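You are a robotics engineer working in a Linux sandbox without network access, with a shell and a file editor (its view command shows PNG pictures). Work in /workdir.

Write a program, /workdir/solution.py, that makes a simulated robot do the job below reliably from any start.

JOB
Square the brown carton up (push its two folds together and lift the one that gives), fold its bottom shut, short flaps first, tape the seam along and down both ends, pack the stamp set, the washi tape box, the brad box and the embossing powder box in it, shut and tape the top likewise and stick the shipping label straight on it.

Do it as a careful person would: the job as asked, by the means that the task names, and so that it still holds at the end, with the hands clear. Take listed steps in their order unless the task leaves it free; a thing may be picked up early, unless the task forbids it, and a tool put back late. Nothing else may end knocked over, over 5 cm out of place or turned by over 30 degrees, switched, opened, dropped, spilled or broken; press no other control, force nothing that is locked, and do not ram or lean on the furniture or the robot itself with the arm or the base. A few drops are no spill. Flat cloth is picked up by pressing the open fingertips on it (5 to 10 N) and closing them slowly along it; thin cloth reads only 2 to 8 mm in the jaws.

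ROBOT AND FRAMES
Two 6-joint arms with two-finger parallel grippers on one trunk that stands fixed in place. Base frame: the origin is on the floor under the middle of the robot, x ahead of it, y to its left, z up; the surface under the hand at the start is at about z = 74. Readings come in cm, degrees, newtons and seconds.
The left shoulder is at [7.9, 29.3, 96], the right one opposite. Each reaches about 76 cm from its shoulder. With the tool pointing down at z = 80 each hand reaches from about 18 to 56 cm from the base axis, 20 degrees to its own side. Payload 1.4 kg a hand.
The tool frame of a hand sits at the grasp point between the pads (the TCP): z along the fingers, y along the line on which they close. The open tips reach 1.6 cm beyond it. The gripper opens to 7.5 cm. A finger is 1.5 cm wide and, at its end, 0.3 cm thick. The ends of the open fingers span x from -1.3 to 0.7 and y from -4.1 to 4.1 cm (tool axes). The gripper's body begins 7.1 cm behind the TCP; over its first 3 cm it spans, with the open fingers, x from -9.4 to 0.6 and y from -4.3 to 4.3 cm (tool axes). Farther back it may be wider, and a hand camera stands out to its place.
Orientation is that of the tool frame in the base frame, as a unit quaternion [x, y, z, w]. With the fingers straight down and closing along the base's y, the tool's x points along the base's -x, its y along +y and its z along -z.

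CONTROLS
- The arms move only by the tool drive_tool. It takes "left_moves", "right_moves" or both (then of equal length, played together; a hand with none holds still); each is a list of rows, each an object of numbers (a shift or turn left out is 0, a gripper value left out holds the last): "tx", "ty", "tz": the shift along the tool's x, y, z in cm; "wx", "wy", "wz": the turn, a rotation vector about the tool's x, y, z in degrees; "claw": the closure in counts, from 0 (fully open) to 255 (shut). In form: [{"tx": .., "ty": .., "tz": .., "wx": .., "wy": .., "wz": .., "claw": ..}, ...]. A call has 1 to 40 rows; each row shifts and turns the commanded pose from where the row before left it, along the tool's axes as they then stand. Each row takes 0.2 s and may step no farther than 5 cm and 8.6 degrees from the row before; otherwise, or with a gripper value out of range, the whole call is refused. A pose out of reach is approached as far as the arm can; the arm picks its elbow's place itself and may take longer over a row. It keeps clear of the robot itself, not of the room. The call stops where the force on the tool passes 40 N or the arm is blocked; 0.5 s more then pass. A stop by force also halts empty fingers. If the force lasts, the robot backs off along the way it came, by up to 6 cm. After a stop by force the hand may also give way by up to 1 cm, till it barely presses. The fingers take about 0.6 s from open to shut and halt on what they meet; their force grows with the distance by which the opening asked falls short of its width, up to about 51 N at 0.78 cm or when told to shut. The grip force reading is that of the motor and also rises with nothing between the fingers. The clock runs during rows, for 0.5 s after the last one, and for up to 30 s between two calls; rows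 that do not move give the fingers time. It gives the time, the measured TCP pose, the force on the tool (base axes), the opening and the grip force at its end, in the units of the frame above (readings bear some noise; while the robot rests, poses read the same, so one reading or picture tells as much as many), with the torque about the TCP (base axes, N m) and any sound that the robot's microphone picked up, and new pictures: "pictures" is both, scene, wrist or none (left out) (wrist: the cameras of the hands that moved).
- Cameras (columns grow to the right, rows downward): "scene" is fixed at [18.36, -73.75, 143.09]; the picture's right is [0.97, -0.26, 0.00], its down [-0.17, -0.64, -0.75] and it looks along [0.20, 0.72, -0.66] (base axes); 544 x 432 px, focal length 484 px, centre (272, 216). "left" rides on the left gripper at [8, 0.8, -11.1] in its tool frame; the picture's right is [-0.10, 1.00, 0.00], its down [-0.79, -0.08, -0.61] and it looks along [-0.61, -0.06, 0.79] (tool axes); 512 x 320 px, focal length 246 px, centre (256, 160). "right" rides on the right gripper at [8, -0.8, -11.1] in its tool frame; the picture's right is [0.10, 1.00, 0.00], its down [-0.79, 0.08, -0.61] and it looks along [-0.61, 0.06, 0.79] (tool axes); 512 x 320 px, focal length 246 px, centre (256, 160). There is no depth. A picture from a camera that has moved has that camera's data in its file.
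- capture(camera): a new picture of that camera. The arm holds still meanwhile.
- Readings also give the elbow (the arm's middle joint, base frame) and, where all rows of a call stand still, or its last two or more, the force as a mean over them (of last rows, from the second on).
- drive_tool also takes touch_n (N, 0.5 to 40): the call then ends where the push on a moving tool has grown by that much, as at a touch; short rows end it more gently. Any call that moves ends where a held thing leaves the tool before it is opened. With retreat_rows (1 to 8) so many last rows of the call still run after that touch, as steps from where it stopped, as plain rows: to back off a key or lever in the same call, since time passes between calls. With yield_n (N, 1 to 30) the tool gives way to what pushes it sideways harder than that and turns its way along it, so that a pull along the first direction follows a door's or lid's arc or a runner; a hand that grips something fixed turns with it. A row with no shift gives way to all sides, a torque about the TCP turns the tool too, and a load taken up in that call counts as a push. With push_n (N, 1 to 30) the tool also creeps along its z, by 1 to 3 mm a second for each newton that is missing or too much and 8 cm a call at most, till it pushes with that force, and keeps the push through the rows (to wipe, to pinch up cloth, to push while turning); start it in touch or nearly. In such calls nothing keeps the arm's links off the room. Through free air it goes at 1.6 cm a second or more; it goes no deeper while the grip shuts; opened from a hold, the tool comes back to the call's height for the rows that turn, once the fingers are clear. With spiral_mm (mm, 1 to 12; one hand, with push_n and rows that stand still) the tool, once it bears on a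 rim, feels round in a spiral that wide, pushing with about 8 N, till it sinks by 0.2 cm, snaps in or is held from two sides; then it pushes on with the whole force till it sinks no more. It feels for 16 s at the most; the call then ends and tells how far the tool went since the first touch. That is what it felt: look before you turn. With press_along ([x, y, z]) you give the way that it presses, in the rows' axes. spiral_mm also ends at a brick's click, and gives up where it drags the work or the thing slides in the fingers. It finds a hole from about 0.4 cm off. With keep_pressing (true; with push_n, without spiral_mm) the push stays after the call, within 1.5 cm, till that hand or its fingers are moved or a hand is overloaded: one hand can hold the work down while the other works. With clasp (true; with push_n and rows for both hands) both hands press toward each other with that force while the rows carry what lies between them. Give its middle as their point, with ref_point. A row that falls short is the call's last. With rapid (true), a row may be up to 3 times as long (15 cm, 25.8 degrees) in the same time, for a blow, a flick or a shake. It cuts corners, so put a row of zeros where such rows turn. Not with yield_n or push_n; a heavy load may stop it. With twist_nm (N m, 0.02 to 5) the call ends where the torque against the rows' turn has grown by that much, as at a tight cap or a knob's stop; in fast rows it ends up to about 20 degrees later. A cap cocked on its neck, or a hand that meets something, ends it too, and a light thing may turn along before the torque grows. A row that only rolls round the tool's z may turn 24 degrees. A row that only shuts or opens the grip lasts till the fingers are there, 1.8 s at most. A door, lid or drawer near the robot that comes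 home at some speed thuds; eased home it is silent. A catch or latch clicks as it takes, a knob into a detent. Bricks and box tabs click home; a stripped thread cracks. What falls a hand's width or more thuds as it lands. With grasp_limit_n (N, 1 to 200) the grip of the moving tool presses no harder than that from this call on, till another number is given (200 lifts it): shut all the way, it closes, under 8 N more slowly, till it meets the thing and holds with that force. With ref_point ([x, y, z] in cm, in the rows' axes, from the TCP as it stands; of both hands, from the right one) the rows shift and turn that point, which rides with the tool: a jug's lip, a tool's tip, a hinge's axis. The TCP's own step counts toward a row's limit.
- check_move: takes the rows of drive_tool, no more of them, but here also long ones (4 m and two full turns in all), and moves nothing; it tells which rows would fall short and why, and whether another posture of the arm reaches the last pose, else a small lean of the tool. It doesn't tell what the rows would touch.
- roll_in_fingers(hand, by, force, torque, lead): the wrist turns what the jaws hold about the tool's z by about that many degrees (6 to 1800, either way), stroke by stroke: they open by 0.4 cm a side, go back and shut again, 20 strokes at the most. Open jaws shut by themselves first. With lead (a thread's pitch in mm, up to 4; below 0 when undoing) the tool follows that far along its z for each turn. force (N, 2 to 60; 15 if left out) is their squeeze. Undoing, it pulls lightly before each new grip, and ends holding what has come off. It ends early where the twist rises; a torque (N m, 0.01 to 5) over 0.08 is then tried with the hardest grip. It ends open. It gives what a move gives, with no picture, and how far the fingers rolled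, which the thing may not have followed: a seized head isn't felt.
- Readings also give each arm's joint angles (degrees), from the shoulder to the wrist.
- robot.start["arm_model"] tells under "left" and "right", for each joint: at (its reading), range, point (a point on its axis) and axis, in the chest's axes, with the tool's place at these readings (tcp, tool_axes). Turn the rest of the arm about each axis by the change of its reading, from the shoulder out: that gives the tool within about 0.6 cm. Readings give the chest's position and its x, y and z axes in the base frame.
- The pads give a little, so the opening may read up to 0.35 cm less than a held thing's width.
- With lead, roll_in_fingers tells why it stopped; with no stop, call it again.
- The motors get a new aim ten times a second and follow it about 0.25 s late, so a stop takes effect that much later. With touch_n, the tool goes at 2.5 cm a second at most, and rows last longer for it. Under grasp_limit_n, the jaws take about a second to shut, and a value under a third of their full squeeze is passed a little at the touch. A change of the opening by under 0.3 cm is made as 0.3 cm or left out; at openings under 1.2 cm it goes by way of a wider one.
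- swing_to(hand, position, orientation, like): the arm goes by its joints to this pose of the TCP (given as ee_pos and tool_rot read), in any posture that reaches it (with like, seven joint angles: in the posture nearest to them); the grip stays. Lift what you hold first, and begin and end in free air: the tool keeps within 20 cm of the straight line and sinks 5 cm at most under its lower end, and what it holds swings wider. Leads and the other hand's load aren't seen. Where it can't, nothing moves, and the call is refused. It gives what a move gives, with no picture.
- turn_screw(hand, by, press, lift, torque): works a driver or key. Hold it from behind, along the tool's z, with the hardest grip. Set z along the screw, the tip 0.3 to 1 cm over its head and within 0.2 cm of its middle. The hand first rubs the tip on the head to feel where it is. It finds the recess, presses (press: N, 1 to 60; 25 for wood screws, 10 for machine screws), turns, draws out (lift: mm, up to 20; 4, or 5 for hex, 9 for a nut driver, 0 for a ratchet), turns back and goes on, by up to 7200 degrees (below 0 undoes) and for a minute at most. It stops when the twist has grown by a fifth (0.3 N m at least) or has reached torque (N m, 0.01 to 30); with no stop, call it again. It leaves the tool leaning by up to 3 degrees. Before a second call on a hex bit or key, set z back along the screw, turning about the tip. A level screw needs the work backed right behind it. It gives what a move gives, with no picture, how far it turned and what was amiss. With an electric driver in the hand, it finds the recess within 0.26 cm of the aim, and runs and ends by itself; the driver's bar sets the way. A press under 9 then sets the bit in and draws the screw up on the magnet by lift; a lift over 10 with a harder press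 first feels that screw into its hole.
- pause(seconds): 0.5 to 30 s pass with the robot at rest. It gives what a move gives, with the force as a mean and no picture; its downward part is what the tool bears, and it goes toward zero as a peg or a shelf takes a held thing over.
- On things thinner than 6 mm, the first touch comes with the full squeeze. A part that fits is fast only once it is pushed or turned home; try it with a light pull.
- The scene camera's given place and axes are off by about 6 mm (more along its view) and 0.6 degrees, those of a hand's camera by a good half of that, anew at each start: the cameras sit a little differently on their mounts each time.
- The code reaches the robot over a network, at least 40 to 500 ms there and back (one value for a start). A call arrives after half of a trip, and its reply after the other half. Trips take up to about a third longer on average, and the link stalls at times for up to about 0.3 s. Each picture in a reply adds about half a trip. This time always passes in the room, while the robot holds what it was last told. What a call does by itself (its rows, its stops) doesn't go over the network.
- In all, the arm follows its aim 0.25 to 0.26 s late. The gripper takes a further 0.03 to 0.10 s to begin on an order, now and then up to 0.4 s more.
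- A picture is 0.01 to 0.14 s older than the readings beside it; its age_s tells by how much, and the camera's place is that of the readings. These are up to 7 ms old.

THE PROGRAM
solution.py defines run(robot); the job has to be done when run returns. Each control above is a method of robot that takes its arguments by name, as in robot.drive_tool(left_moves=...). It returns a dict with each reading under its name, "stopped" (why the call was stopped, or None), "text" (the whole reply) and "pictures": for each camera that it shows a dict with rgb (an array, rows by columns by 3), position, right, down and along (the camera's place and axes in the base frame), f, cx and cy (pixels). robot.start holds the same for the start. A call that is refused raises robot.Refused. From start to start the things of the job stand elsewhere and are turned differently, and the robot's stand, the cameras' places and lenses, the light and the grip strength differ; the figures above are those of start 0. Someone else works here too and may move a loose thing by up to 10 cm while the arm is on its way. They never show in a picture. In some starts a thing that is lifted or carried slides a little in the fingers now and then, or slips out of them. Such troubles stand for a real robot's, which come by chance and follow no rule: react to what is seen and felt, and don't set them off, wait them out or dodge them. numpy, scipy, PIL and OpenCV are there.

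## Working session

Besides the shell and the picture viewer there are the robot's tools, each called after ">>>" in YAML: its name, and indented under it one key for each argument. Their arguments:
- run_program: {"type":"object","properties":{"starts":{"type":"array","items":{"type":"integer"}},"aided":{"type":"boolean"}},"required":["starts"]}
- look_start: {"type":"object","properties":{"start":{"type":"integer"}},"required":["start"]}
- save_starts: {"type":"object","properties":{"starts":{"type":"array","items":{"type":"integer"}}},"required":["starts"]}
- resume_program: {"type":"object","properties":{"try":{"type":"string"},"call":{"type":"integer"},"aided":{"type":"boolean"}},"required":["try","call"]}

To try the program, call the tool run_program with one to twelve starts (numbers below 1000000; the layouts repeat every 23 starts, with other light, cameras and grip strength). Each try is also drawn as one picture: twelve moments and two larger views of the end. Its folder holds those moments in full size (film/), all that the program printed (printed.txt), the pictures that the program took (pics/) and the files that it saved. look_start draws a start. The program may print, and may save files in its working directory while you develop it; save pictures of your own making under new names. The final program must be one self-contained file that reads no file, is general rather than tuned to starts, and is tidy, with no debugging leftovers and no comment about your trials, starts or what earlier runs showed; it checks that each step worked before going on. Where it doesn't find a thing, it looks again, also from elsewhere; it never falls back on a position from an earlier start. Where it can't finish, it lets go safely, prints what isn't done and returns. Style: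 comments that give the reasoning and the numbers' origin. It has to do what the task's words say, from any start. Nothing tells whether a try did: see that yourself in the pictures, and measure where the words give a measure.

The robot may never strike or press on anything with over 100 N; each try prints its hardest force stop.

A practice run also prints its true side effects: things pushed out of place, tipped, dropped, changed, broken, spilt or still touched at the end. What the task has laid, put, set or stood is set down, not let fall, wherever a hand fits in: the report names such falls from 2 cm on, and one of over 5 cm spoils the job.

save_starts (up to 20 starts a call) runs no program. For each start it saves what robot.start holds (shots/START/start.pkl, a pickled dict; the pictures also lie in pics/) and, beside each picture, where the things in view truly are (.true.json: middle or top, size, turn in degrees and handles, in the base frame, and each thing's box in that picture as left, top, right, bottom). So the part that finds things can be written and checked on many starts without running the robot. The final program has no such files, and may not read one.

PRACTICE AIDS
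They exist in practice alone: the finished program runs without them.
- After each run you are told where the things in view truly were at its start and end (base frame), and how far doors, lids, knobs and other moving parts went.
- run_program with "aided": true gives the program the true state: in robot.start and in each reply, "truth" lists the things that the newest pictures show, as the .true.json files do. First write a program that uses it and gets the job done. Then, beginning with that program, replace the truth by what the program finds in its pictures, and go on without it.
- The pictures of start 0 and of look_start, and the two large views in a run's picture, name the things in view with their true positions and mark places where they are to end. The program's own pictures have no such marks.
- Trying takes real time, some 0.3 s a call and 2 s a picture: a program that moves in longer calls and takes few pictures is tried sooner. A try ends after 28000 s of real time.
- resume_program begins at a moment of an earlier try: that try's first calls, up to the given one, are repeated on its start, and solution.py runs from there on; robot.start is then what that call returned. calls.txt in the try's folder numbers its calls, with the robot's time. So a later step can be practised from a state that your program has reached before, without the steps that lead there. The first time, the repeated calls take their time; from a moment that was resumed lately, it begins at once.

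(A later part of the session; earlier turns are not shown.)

>>> resume_program:
  try: "081_start13"
  call: 784
  aided: true

```text
start 13: the program ran to its end; ended at 1713 s after 117 calls; force stops 0; side effects: tape gun is still touched; picture: runs/082_start13/film.png
truly, at the start (base frame, cm): brown carton middle [36.8, -6.3, 74.2], turned -91.0 degrees; stamp set middle [31.6, 10.8, 75.5], turned -42.0 degrees; brown carton inside top [32.6, -6.2, 81.3], turned -91.0 degrees; washi tape box middle [28.4, 20.3, 75.9], turned 1.0 degrees; brad box middle [46.5, 8.0, 75.2], turned 86.0 degrees; embossing powder box middle [46.3, 18.0, 75.7], turned 12.0 degrees; shipping label middle [56.2, 17.2, 81.5], turned -87.0 degrees; brown carton left bottom flap middle [28.9, -3.1, 74.8], turned to 0.0 degrees (shut 90.0, open 0.0); brown carton front bottom flap middle [28.4, -6.1, 74.2], turned to 0.0 degrees (shut 90.0, open 0.0); brown carton back bottom flap middle [28.1, -20.1, 75.1], turned to 0.0 degrees (shut 90.0, open 0.0); brown carton left wall middle [36.9, -3.3, 74.8], turned to 2.0 degrees (shut 90.0, open 0.0); brown carton right bottom flap middle [28.4, -23.1, 74.4], turned to -0.0 degrees (shut 90.0, open 0.0); brown carton back wall middle [36.5, -20.3, 75.1], turned to 178.0 degrees (shut 90.0, open 0.0); brown carton right wall middle [36.4, -23.3, 74.4], turned to 2.0 degrees (shut 90.0, open 0.0); brown carton left top flap middle [44.9, -3.5, 74.8], turned to 0.0 degrees (shut 90.0, open 0.0); brown carton front top flap middle [45.2, -6.5, 74.2], turned to 0.0 degrees (shut 90.0, open 0.0)
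truly, at the end (base frame, cm): shipping label middle [56.2, 17.2, 81.5], turned -87.0 degrees; red tape gun middle [49.9, -29.4, 102.2], turned 137.0 degrees; brown carton right top flap middle [47.3, -23.1, 83.4], turned to 90.0 degrees (shut 90.0, open 0.0); brown carton front top flap middle [46.6, -15.7, 83.8], turned to 90.2 degrees (shut 90.0, open 0.0); brown carton back top flap middle [40.6, -19.6, 83.8], turned to 90.3 degrees (shut 90.0, open 0.0); brown carton right wall middle [49.3, -26.1, 79.0], turned to 90.4 degrees (shut 90.0, open 0.0); brown carton left top flap middle [39.9, -12.1, 83.1], turned to 94.4 degrees (shut 90.0, open 0.0); brown carton back wall middle [37.6, -21.6, 79.0], turned to 89.6 degrees (shut 90.0, open 0.0); carton leaflet middle [70.8, -12.6, 87.3], turned -89.0 degrees; label feeder middle [58.8, 17.3, 77.7], turned -87.0 degrees
truly, parts that move: brown carton left bottom flap turns from 90 (shut) to 0 (open) degrees: 0 at the start, 0 to 0 on the way, 0 at the end; brown carton front bottom flap turns from 90 (shut) to 0 (open) degrees: 0 at the start, 0 to 0 on the way, 0 at the end; brown carton back bottom flap turns from 90 (shut) to 0 (open) degrees: 0 at the start, 0 to 0 on the way, 0 at the end; brown carton left wall turns from 90 (shut) to 0 (open) degrees: 2 at the start, 2 to 2 on the way, 2 at the end; brown carton right bottom flap turns from 90 (shut) to 0 (open) degrees: -0 at the start, -0 to -0 on the way, -0 at the end; brown carton back wall turns from 90 (shut) to 0 (open) degrees: 178 at the start, 89.5 to 178 on the way, 89.6 at the end; brown carton right wall turns from 90 (shut) to 0 (open) degrees: 2 at the start, 2 to 90.5 on the way, 90.4 at the end; brown carton left top flap turns from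 90 (shut) to 0 (open) degrees: 0 at the start, 0 to 94.5 on the way, 94.4 at the end
-2.5 6 10 [0.0 0.0 0.0] z 2.6 . . . . . . . . [7.6 7.8 7.6 7.1 7.8] true roller [-4.1 1.9 6.1] 0.7
-1.8 6 10 [0.0 0.0 0.0] z 2.6 . . . . . . . . [7.5 7.3 8.2 7.9 7.6] true roller [-3.4 1.7 6.0] 0.6
-1.1 6 10 [0.0 0.0 0.0] z 2.6 . . . . . . . . [8.2 7.7 7.4 7.5 6.6] true roller [-2.6 1.8 6.0] 1.3
1.1 6 10 [0.0 0.0 0.0] z 2.5 r . r r r r s . [7.6 8.1 7.4 7.3 7.4] true roller [-0.3 1.5 6.0] 1.9
1.8 6 10 [0.0 0.0 0.0] z 2.6 r . r r r r s . [7.5 7.8 8.2 7.2 7.3] true roller [0.5 1.5 6.0] 1.4
2.5 6 10 [0.0 0.0 0.0] z 2.5 r . r r r r s . [7.5 7.5 7.3 8.2 7.9] true roller [1.1 1.5 6.1] 1.4
0 6 10 [10.0 0.0 0.0] z 2.5 r . . . . . s . [6.7 7.9 7.6 8.6 8.3] true roller [-1.5 1.8 6.0] 2.3
0 6 10 [-10.0 0.0 0.0] z 2.7 r . . . . . s . [7.4 7.3 7.2 7.0 6.9] true roller [-1.3 1.3 6.0] 2.2
0 6 10 [0.0 10.0 0.0] z 3.2 r . . . . . s . [6.4 6.8 6.3 7.0 7.4] true roller [-1.5 1.9 6.2] 2.2
0 6 10 [0.0 -10.0 0.0] z 2.2 . . . . . . . . [6.8 7.6 7.7 7.1 7.4] true roller [-1.5 1.5 6.1] 2.9
0 1.5 10 [0.0 0.0 0.0] z 2.3 . . . . . . . . [3.4 2.6 3.0 3.0 2.4] true roller [-1.4 2.5 6.0] 2.7
0 2.5 10 [0.0 0.0 0.0] z 2.4 r . . . . . s . [2.8 3.9 3.8 4.2 3.3] true roller [-1.6 2.3 6.1] 2.6
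0 6 -55 [0.0 0.0 0.0] z 2.1 . . . . . . . . [4.0 3.6 3.9 3.6 4.1] true roller [-2.0 6.6 5.9] 3.2
```

```bash
cd /workdir && ls && wc -l src/*
```

```text
bak
exp
old
pics
runs
shots
solution.py
src
start0
tools
v
   154 src/a_kin.py
   142 src/arm0.py
   320 src/b_arm.py
   124 src/c_things.py
   274 src/d_see.py
    78 src/dev.py
   357 src/e_bench.py
   414 src/f_carton.py
   271 src/g_tape.py
   157 src/h_pack.py
    45 src/i_job.py
   119 src/kin.py
  2455 total
```

```bash
cd /workdir && cat src/a_kin.py src/b_arm.py
```

```text
import contextlib
import functools
import itertools
import math

import cv2
import numpy as np
from scipy.optimize import least_squares
from scipy.sparse.csgraph import dijkstra
from scipy.spatial.distance import cdist
from scipy.spatial.transform import Rotation

X, Y, Z = np.eye(3)
O = np.zeros(3)
SIDES = ("left", "right")
TABLE = 74.0


class Trouble(Exception):
    """A step did not work."""


class Stopped(Trouble):
    """The robot cut a move short."""


# ------------------------------------------------------------------ geometry


def V(*a):
    return np.array(a, float)


def norm(v):
    return float(np.linalg.norm(v))


def unit(v):
    return np.asarray(v, float) / np.linalg.norm(v)


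def cos(deg):
    return np.cos(np.radians(deg))


def sin(deg):
    return np.sin(np.radians(deg))


def wrap(deg, period=360.0):
    return (deg + period / 2) % period - period / 2


def turn(v):
    """The matrix of a rotation vector in degrees."""
    return cv2.Rodrigues(np.radians(np.asarray(v, float)))[0]


def rotvec(R):
    return np.degrees(Rotation.from_matrix(R).as_rotvec())


def Rx(deg):
    c, s = math.cos(math.radians(deg)), math.sin(math.radians(deg))
    return np.array([[1, 0, 0], [0, c, -s], [0, s, c]])


def Ry(deg):
    c, s = math.cos(math.radians(deg)), math.sin(math.radians(deg))
    return np.array([[c, 0, s], [0, 1, 0], [-s, 0, c]])


def Rz(deg):
    c, s = math.cos(math.radians(deg)), math.sin(math.radians(deg))
    return np.array([[c, -s, 0], [s, c, 0], [0, 0, 1]])


def heading(R):
    """The angle of the axes about the vertical, taken from their y."""
    return math.degrees(math.atan2(-R[0, 1], R[1, 1]))


def frame(z, x):
    """Axes with z as given and x as near to the given one as can be."""
    z = unit(z)
    x = unit(x - (x @ z) * z)
    return np.column_stack([x, np.cross(z, x), z])


CUBE = np.array(list(itertools.product((-0.5, 0.5), repeat=3)))


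class Box:
    def __init__(self, centre, R, size):
        self.centre, self.R, self.size = np.asarray(centre, float), R, np.asarray(size, float)

    def corners(self):
        return self.centre + (CUBE * self.size) @ self.R.T

    def distance(self, points):
        """Signed distance of the points from the box."""
        d = np.abs((points - self.centre) @ self.R) - self.size / 2
        return np.linalg.norm(np.maximum(d, 0), axis=-1) + np.minimum(d.max(-1), 0)


# ---------------------------------------------------------------- kinematics

# Link lengths and joint ranges are those of robot.start["arm_model"]; its third joint is fixed.
UPPER, FORE, FORE_UP, WRIST, HAND, TIP_OFF = 26.4, 24.5, 6.0, 7.4, 16.63, 4.4
Q_LOW, Q_HIGH = V(-148, -88, 2, -88, 2, -118), V(173, 118, 175, 88, 178, 118)
DOWN = np.diag([-1.0, 1.0, -1.0])  # fingers down, camera toward the robot


def shoulder(sign):
    return V(6, 30 * sign, 96)


def chain(sign, q):
    """A point on each joint's axis, the axes, and the tool pose; sign is +1 for the left arm."""
    R1 = Rz(-sign * q[0])
    p2 = shoulder(sign) + 2 * R1[:, 0]
    p3 = p2 + UPPER * (R1 @ Ry(q[1]))[:, 2]
    p4 = p3 + R1 @ Ry(q[1] + q[2] - 90) @ V(FORE, 0, FORE_UP)
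    R4 = R1 @ Ry(q[1] + q[2] + q[3] - 180)
    p5 = p4 - WRIST * R4[:, 2]
    R5 = R4 @ Rx(sign * (q[4] - 90))
    R6 = R5 @ Rz(sign * q[5])
    points = np.array([shoulder(sign), p2, p3, p4, p5, p5])
    axes = np.array([-sign * Z, R1[:, 1], R1[:, 1], R1[:, 1], sign * R4[:, 0], sign * R5[:, 2]])
    return points, axes, p5 + R6 @ V(-TIP_OFF, 0, -HAND), R6 @ DOWN


def forward(sign, q):
    return chain(sign, q)[2:]


def inverse(sign, p, R):
    """Joint angles (elbow up) for a tool pose, and how many cm the wrist could reach farther."""
    w = p - HAND * R[:, 2] - TIP_OFF * R[:, 0] - shoulder(sign)
    yaw = math.atan2(w[1], w[0])
    M = Rz(-math.degrees(yaw)) @ R @ DOWN
    side = math.asin(max(-1.0, min(1.0, -M[1, 2])))
    pitch = math.atan2(M[0, 2], M[2, 2])
    roll = math.atan2(M[1, 0], M[1, 1])
    r = math.hypot(w[0], w[1]) - 2 + WRIST * math.sin(pitch)
    h = w[2] + WRIST * math.cos(pitch)
    fore, d = math.hypot(FORE, FORE_UP), math.hypot(r, h)
    bend = math.acos(max(-1.0, min(1.0, (d * d - UPPER**2 - fore**2) / (2 * UPPER * fore))))
    q2 = math.atan2(r, h) - math.atan2(fore * math.sin(bend), UPPER + fore * math.cos(bend))
    q3 = bend + math.atan2(FORE_UP, FORE)
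    q4 = (pitch - q2 - q3) % (2 * math.pi) - math.pi
    return np.degrees([-sign * yaw, q2, q3, q4, sign * side + math.pi / 2, sign * roll]), UPPER + fore - d


# ---------------------------------------------------------------------- arms

TIP = V(-0.3, 0, 1.6)  # the middle of the shut fingertips, in tool axes
STIFFNESS = V(80, 80, 80, 10, 10, 10)  # N m per radian: joint deflection against the force read
FLEX = V(0, 0.08, 0.05, 0.75, 1, 1)  # degrees per N m that the readings miss: pictures against readings
FRICTION = V(0.22, 0.55, 0.5, 0.4, 0.5, 0.4)  # degrees by which each joint rests short of its aim
# The finger's outline as the hand cameras show it: z, the x of its slanted edge, its thickness.
FINGER = ((1.6, -1.3, 0.3), (0, -1.9, 0.5), (-1.5, -3.0, 0.9), (-3, -4.5, 1.5), (-4.3, -6.7, 2.1),
          (-5.3, -9.4, 2.3), (-6.7, -9.4, 2.3))


# The robot's own stand: its platform, its post and the two arm bases.
STAND = [Box((-4, 0, 80), np.eye(3), (40, 88, 12)), Box((-3, 0, 125), np.eye(3), (14, 14, 80)),
         Box((6, 30, 91), np.eye(3), (13, 12, 12)), Box((6, -30, 91), np.eye(3), (13, 12, 12))]


@functools.lru_cache(maxsize=None)
def hand_shape(width):
    """The hand as balls (x, y, z, radius) in tool axes: fingers, rail, motor, camera."""
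    balls = []
    for z, back, thick in FINGER:
        for x in np.linspace(0.6, back, 2 + int(-back / 1.6)):
            balls += [(x, s * (width / 2 + y), z, 0) for s in (1, -1) for y in (0, thick)]
    balls += [(x, y, -8, 0.9) for x in (-8.5, -6.5, -4.4, -2.3, -0.3) for y in (-3.4, -1.2, 1.2, 3.4)]
    balls += [(-TIP_OFF, 0, z, 3.1) for z in (-10.5, -13, -15.5, -18)]
    balls += [(x, 0, -11.7, 0.9) for x in (0.5, 2.5, 4.5, 6.5)] + [(8.8, 0, -11.9, 2.2)]
    return np.array(balls)


TIP_BALLS = 28  # the first so many of them are the last 3 cm of the fingers


def clearance(balls, boxes):
    if not len(boxes):
        return 99.0
    R, centre, size = (np.array([getattr(box, k) for box in boxes]) for k in ("R", "centre", "size"))
    d = np.abs((balls[:, :3] - centre[:, None]) @ R) - size[:, None] / 2
    outside = np.maximum(d, 0)
    deepest = np.maximum(np.maximum(d[..., 0], d[..., 1]), d[..., 2])
    return (np.sqrt(np.einsum("ijk,ijk->ij", outside, outside)) + np.minimum(deepest, 0) - balls[:, 3]).min()


def separation(a, b):
    return (cdist(a[:, :3], b[:, :3]) - a[:, 3:] - b[:, 3]).min()


class Aim:
    """What a hand is to do: bring its point `at` to p, with axes R, and exert `push` there."""

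    def __init__(self, p, R, at=TIP, push=O):
        self.p, self.R, self.at, self.push = np.asarray(p, float), R, at, push

    def pose(self):
        return self.p - self.R @ self.at, self.R

    def moved(self, shift=O, push=O):
        return Aim(self.p + shift, self.R, self.at, push)

    def toward(self, other, share):
        p = self.p + self.R @ (other.at - self.at)
        R = self.R @ turn(share * rotvec(self.R.T @ other.R))
        return Aim(p + share * (other.p - p), R, other.at, self.push + share * (other.push - self.push))


class Arm:
    """One arm: its calibration, its readings, and the command that it holds."""

    def __init__(self, side, reading):
        self.side, self.sign = side, 1 if side == "left" else -1
        self.error = np.zeros(18)  # joint zeros, base turn and shift, camera turn and shift
        self.load = None  # (weight, centre of mass in tool axes) of what it carries
        self.cargo = np.zeros((0, 4))  # the same thing as balls in tool axes
        self.aim = Aim(O, DOWN)
        self.read(reading)
        self.rest()

    def read(self, reading):
        self.reading = np.array(reading[self.side + "_joint angles"])[[0, 1, 3, 4, 5, 6]]
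        self.width = reading[self.side + "_grip_width"]
        self.q = self.reading + FLEX * sum(self.torques(self.reading, self.aim))

    def rest(self):
        """Take the present place as the command, as the robot does after a stop."""
        self.sent, self.lead = self.reading.copy(), np.zeros(6)
        self.aim = Aim(*self.pose(), at=O)

    def torques(self, q, aim):
        """The joint torques from the arm's own weight, and from the load and the aim's push."""
        points, axes, p, R = chain(self.sign, q + self.error[:6])

        def torque(place, force):
            return np.cross(axes, (place - points) / 100) @ force

        links = torque((points[2] + 2.5 * points[3]) / 3.5, -14 * Z) * (np.arange(6) < 3)
        outside = torque(p + R @ aim.at, -aim.push)
        if self.load:
            outside += torque(p + R @ self.load[1], -self.load[0] * Z)
        return links + torque(p + R @ V(-3.5, 0, -12), -8 * Z), outside

    def command(self, q, aim):
        """The motors bear the arm's own weight, but yield to anything more."""
        own, outside = self.torques(q, aim)
        return q - FLEX * (own + outside) - np.degrees(outside / STIFFNESS)

    def to_world(self, p, R=None, error=None):
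        error = self.error if error is None else error
        B, s = turn(error[6:9]), shoulder(self.sign)
        p = s + (p - s) @ B.T + error[9:12]
        return p if R is None else (p, B @ R)

    def pose(self, q=None, error=None):
        """Where the tool truly is at these joint readings."""
        error = self.error if error is None else error
        return self.to_world(*forward(self.sign, (self.q if q is None else q) + error[:6]), error)

    def point(self):
        """Where the aim's point has got to."""
        p, R = self.pose()
        return p + R @ self.aim.at

    def joints(self, aim):
        """The joint angles at which the tool is at the aim, and how many cm of reach are left."""
        B, s = turn(self.error[6:9]), shoulder(self.sign)
        p, R = aim.pose()
        q, spare = inverse(self.sign, s + B.T @ (p - s - self.error[9:12]), B.T @ R)
        return q - self.error[:6], spare

    def margin(self, aim):
        """Degrees left to the nearest joint limit; a cm of reach counts as 8 of them."""
        q, spare = self.joints(aim)
        both = np.array([q, self.command(q, aim) if self.load or aim.push.any() else q])
        return min((both - Q_LOW).min(), (Q_HIGH - both).min(), 8 * (spare - 0.4), 2 * (both[:, 2].min() - 25))

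    def push(self):
        """The force that the aim's point exerts, from how far the joints are held off their command."""
        points, axes, p, R = chain(self.sign, self.q + self.error[:6])
        torque = np.radians(self.sent - self.lead - self.reading) * STIFFNESS + self.torques(self.q, self.aim.moved())[1]
        weight = 1 / (FRICTION * STIFFNESS)
        J = np.cross(axes, (p + R @ self.aim.at - points) / 100)
        return np.linalg.lstsq(J * weight[:, None], torque * weight, rcond=None)[0]

    def balls(self, q=None, width=None, true=True, cargo=None):
        """The hand, its cargo and the links as balls, where they truly are or where they are read."""
        q = (self.q if q is None else q) + true * self.error[:6]
        points, axes, p, R = chain(self.sign, q)
        hand = np.vstack([hand_shape(round(self.width if width is None else width, 1)),
                          self.cargo if cargo is None else cargo])
        share = np.linspace(0, 1, 7)[:, None]
        links = np.vstack([points[1] + share[3:] * (points[2] - points[1]), points[2] + share * (points[3] - points[2]),
                           (points[3] + points[4]) / 2, points[4] + np.outer((5, 7.5), self.sign * axes[4])])
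        centres = np.vstack([p + hand[:, :3] @ R.T, links])
        return np.c_[self.to_world(centres) if true else centres, np.r_[hand[:, 3], np.full(len(links), 3.7)]]


class Body:
    """Both arms, moved through drive_tool."""

    ROW = (4.0, 7.2)  # cm and degrees a row in free air, inside drive_tool's limits

    def __init__(self, robot):
        self.robot = robot
        self.left, self.right = self.arms = [Arm(side, robot.start) for side in SIDES]

    def other(self, arm):
        return self.right if arm is self.left else self.left

    def send(self, commands, claws=None, **options):
        """Play lists of joint commands, leading each joint by its friction."""
        poses = {}
        for arm, qs in commands.items():
            poses[arm] = [forward(arm.sign, arm.sent)]
            for q in np.clip(qs, Q_LOW + 1, Q_HIGH - 1):
                arm.lead = np.clip(arm.lead + q - (arm.sent - arm.lead), -FRICTION, FRICTION)
                arm.sent = q + arm.lead
                poses[arm].append(forward(arm.sign, arm.sent))
        self.play(poses, claws, **options)

    def play(self, poses, claws=None, **options):
        rows = {arm: [] for arm in poses}
        for k in range(1, len(next(iter(poses.values())))):
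            steps = {arm: (P[k - 1][1].T @ (P[k][0] - P[k - 1][0]), rotvec(P[k - 1][1].T @ P[k][1]))
                     for arm, P in poses.items()}
            n = max(math.ceil(max(norm(t) / 4.95, norm(w) / 8.55, 0.5)) for t, w in steps.values())
            for arm, (t, w) in steps.items():
                for i in range(n):
                    step = [*turn(-w * i / n) @ t / n, *w / n]
                    rows[arm].append(dict(zip(("tx", "ty", "tz", "wx", "wy", "wz"), map(float, step))))
        for arm, width in (claws or {}).items():
            rows[arm][0]["claw"] = round(255 * (1 - min(max(width, 0), 7.5) / 7.5))
        for k in range(0, len(next(iter(rows.values()))), 40):
            reply = self.robot.drive_tool(**{a.side + "_moves": r[k:k + 40] for a, r in rows.items()}, **options)
            for arm in self.arms:
                arm.read(reply)
            if reply["stopped"] or "short by" in reply["text"]:
                for arm in rows:
                    arm.rest()
                raise Stopped(reply["stopped"] or "a pose is out of reach")

    def move(self, paths, step=2.0, swing=6.0, claws=None, **options):
        """Straight from aim to aim, at so many cm and degrees a row; paths maps arms to aims."""
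        paths = {arm: p if isinstance(p, list) else [p] for arm, p in paths.items()}
        commands = {arm: [] for arm in paths}
        for k in range(len(next(iter(paths.values())))):
            n = 1
            for arm, path in paths.items():
                a, b = arm.aim.toward(path[k], 0), path[k]
                n = max(n, norm(b.p - a.p) / step, norm(rotvec(a.R.T @ b.R)) / swing, norm(b.push - a.push) / 1.5)
            n = math.ceil(n)
            for arm, path in paths.items():
                aims = [arm.aim.toward(path[k], (i + 1) / n) for i in range(n)]
                commands[arm] += [arm.command(arm.joints(a)[0], a) for a in aims]
                arm.aim = path[k]
        self.send(commands, claws, **options)

    def room(self, qs, boxes, widths=None):
        """The least gap between the arms in qs, at those readings, and the boxes, the stand and each other.

        The robot guards itself by its readings, while real contact goes by the true places: both count.
        """
        shapes = [{arm: arm.balls(qs.get(arm), (widths or {}).get(arm), true) for arm in self.arms}
                  for true in (True, False)]
        return min(*(separation(*both.values()) for both in shapes),
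                   *(clearance(shapes[0][arm], boxes) for arm in qs),
                   *(clearance(both[arm], STAND) for both in shapes for arm in qs))

    def way(self, start, goal, boxes, widths):
        """Joint waypoints for the arms in goal, round the boxes: a road map, checked as it is used."""
        arms, rng = list(goal), np.random.default_rng(0)
        levers = np.tile(V(45, 45, 40, 28, 22, 16), len(arms)) * np.pi / 180  # cm a degree, at the most

        def split(q):
            return dict(zip(arms, q.reshape(-1, 6)))

        def room(q):
            return self.room(split(q), boxes, widths)

        def free(a, b):
            n = math.ceil(norm((b - a) * levers) / 2.5) + 1
            return all(room(a + (b - a) * k) > need for k in rng.permutation(np.arange(1, n)) / n)

        nodes = [np.concatenate([qs[arm] for arm in arms]) for qs in (start, goal)]
        need = min(2.5, room(nodes[0]) - 0.4, room(nodes[1]) - 0.4)
        if free(*nodes):
            return [goal]
        if len(arms) > 1:
            return None
        checked = {}
        for spread in (10, 18, 28, 40):
            for _ in range(60):
                q = nodes[0] + (nodes[1] - nodes[0]) * np.clip(rng.uniform(-0.4, 1.4), 0, 1)
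                q = np.clip(q + spread * rng.normal(size=6), Q_LOW + 12, Q_HIGH - 12)
                if q[2] > 35 and abs(q[0]) < 95 and room(q) > 3:
                    nodes.append(q)
            cost = cdist(nodes * levers, nodes * levers) + 8
            for (i, j), ok in checked.items():
                cost[i, j] = cost[j, i] = cost[i, j] * ok
            for _ in range(80):
                before = dijkstra(cost, indices=1, return_predecessors=True)[1]
                route = [0]
                while route[-1] >= 0 and route[-1] != 1:
                    route.append(before[route[-1]])
                if route[-1] < 0:
                    break
                for i, j in zip(route, route[1:]):
                    if (i, j) not in checked:
                        checked[i, j] = free(nodes[i], nodes[j])
                    if not checked[i, j]:
                        cost[i, j] = cost[j, i] = 0
                        break
                else:
                    return [split(nodes[i]) for i in route[1:]]
        return None

    def travel(self, aims, boxes, claws=None, pace=1.0):
        """Through free air to the aims: both arms at once where the way is straight, else in turn."""
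        start = {arm: arm.q for arm in aims}
        goal = {arm: np.clip(arm.joints(aim)[0], Q_LOW + 1, Q_HIGH - 1) for arm, aim in aims.items()}
        widths = {arm: max(arm.width, width) for arm, width in (claws or {}).items()}
        waypoints = self.way(start, goal, boxes, widths)
        if waypoints is None:
            if len(aims) == 1:
                raise Trouble("no free way for the %s arm" % next(iter(aims)).side)
            for arm in sorted(aims, key=lambda a: -self.room({a: goal[a]}, [])):
                self.travel({arm: aims[arm]}, boxes, {a: w for a, w in (claws or {}).items() if a is arm}, pace)
            return
        commands = {arm: [] for arm in aims}
        for a, b in zip([start] + waypoints, waypoints):
            n = 0
            for arm in aims:
                P = [forward(arm.sign, a[arm] + (b[arm] - a[arm]) * k / 12) for k in range(13)]
                n = max(n, *(max(norm(p - o) / self.ROW[0], norm(rotvec(Q.T @ R)) / self.ROW[1])
                             for (o, Q), (p, R) in zip(P, P[1:])))
            n = math.ceil(12 * n / pace + 0.01)
            for arm in aims:  # one row of rest at each waypoint keeps the arm from cutting the corner
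                commands[arm] += [arm.command(a[arm] + (b[arm] - a[arm]) * min(1, (k + 1) / n), aims[arm])
                                  for k in range(n + 1)]
        for arm, aim in aims.items():
            arm.aim = aim
        self.send(commands, claws)

    def grip(self, claws, **options):
        self.play({arm: [forward(arm.sign, arm.sent)] * 2 for arm in claws}, claws, **options)

    def settle(self, *arms, within=0.2):
        """Work off what friction has left between the aims and the readings, in free air."""
        for _ in range(3):
            poses = {}
            for arm in arms:
                if norm(arm.point() - arm.aim.p) > within:
                    q = arm.joints(arm.aim)[0]
                    miss, before = q - arm.q, forward(arm.sign, arm.sent)
                    back = (miss * arm.lead < 0) & (np.abs(miss) > 0.2)
                    arm.lead = np.clip(np.where(back, np.sign(miss) * FRICTION, arm.lead + miss), -2.5, 2.5)
                    arm.sent = arm.command(q, arm.aim) + arm.lead
                    poses[arm] = [before, forward(arm.sign, arm.sent)]
            if not poses:
                return
            self.play(poses)
```

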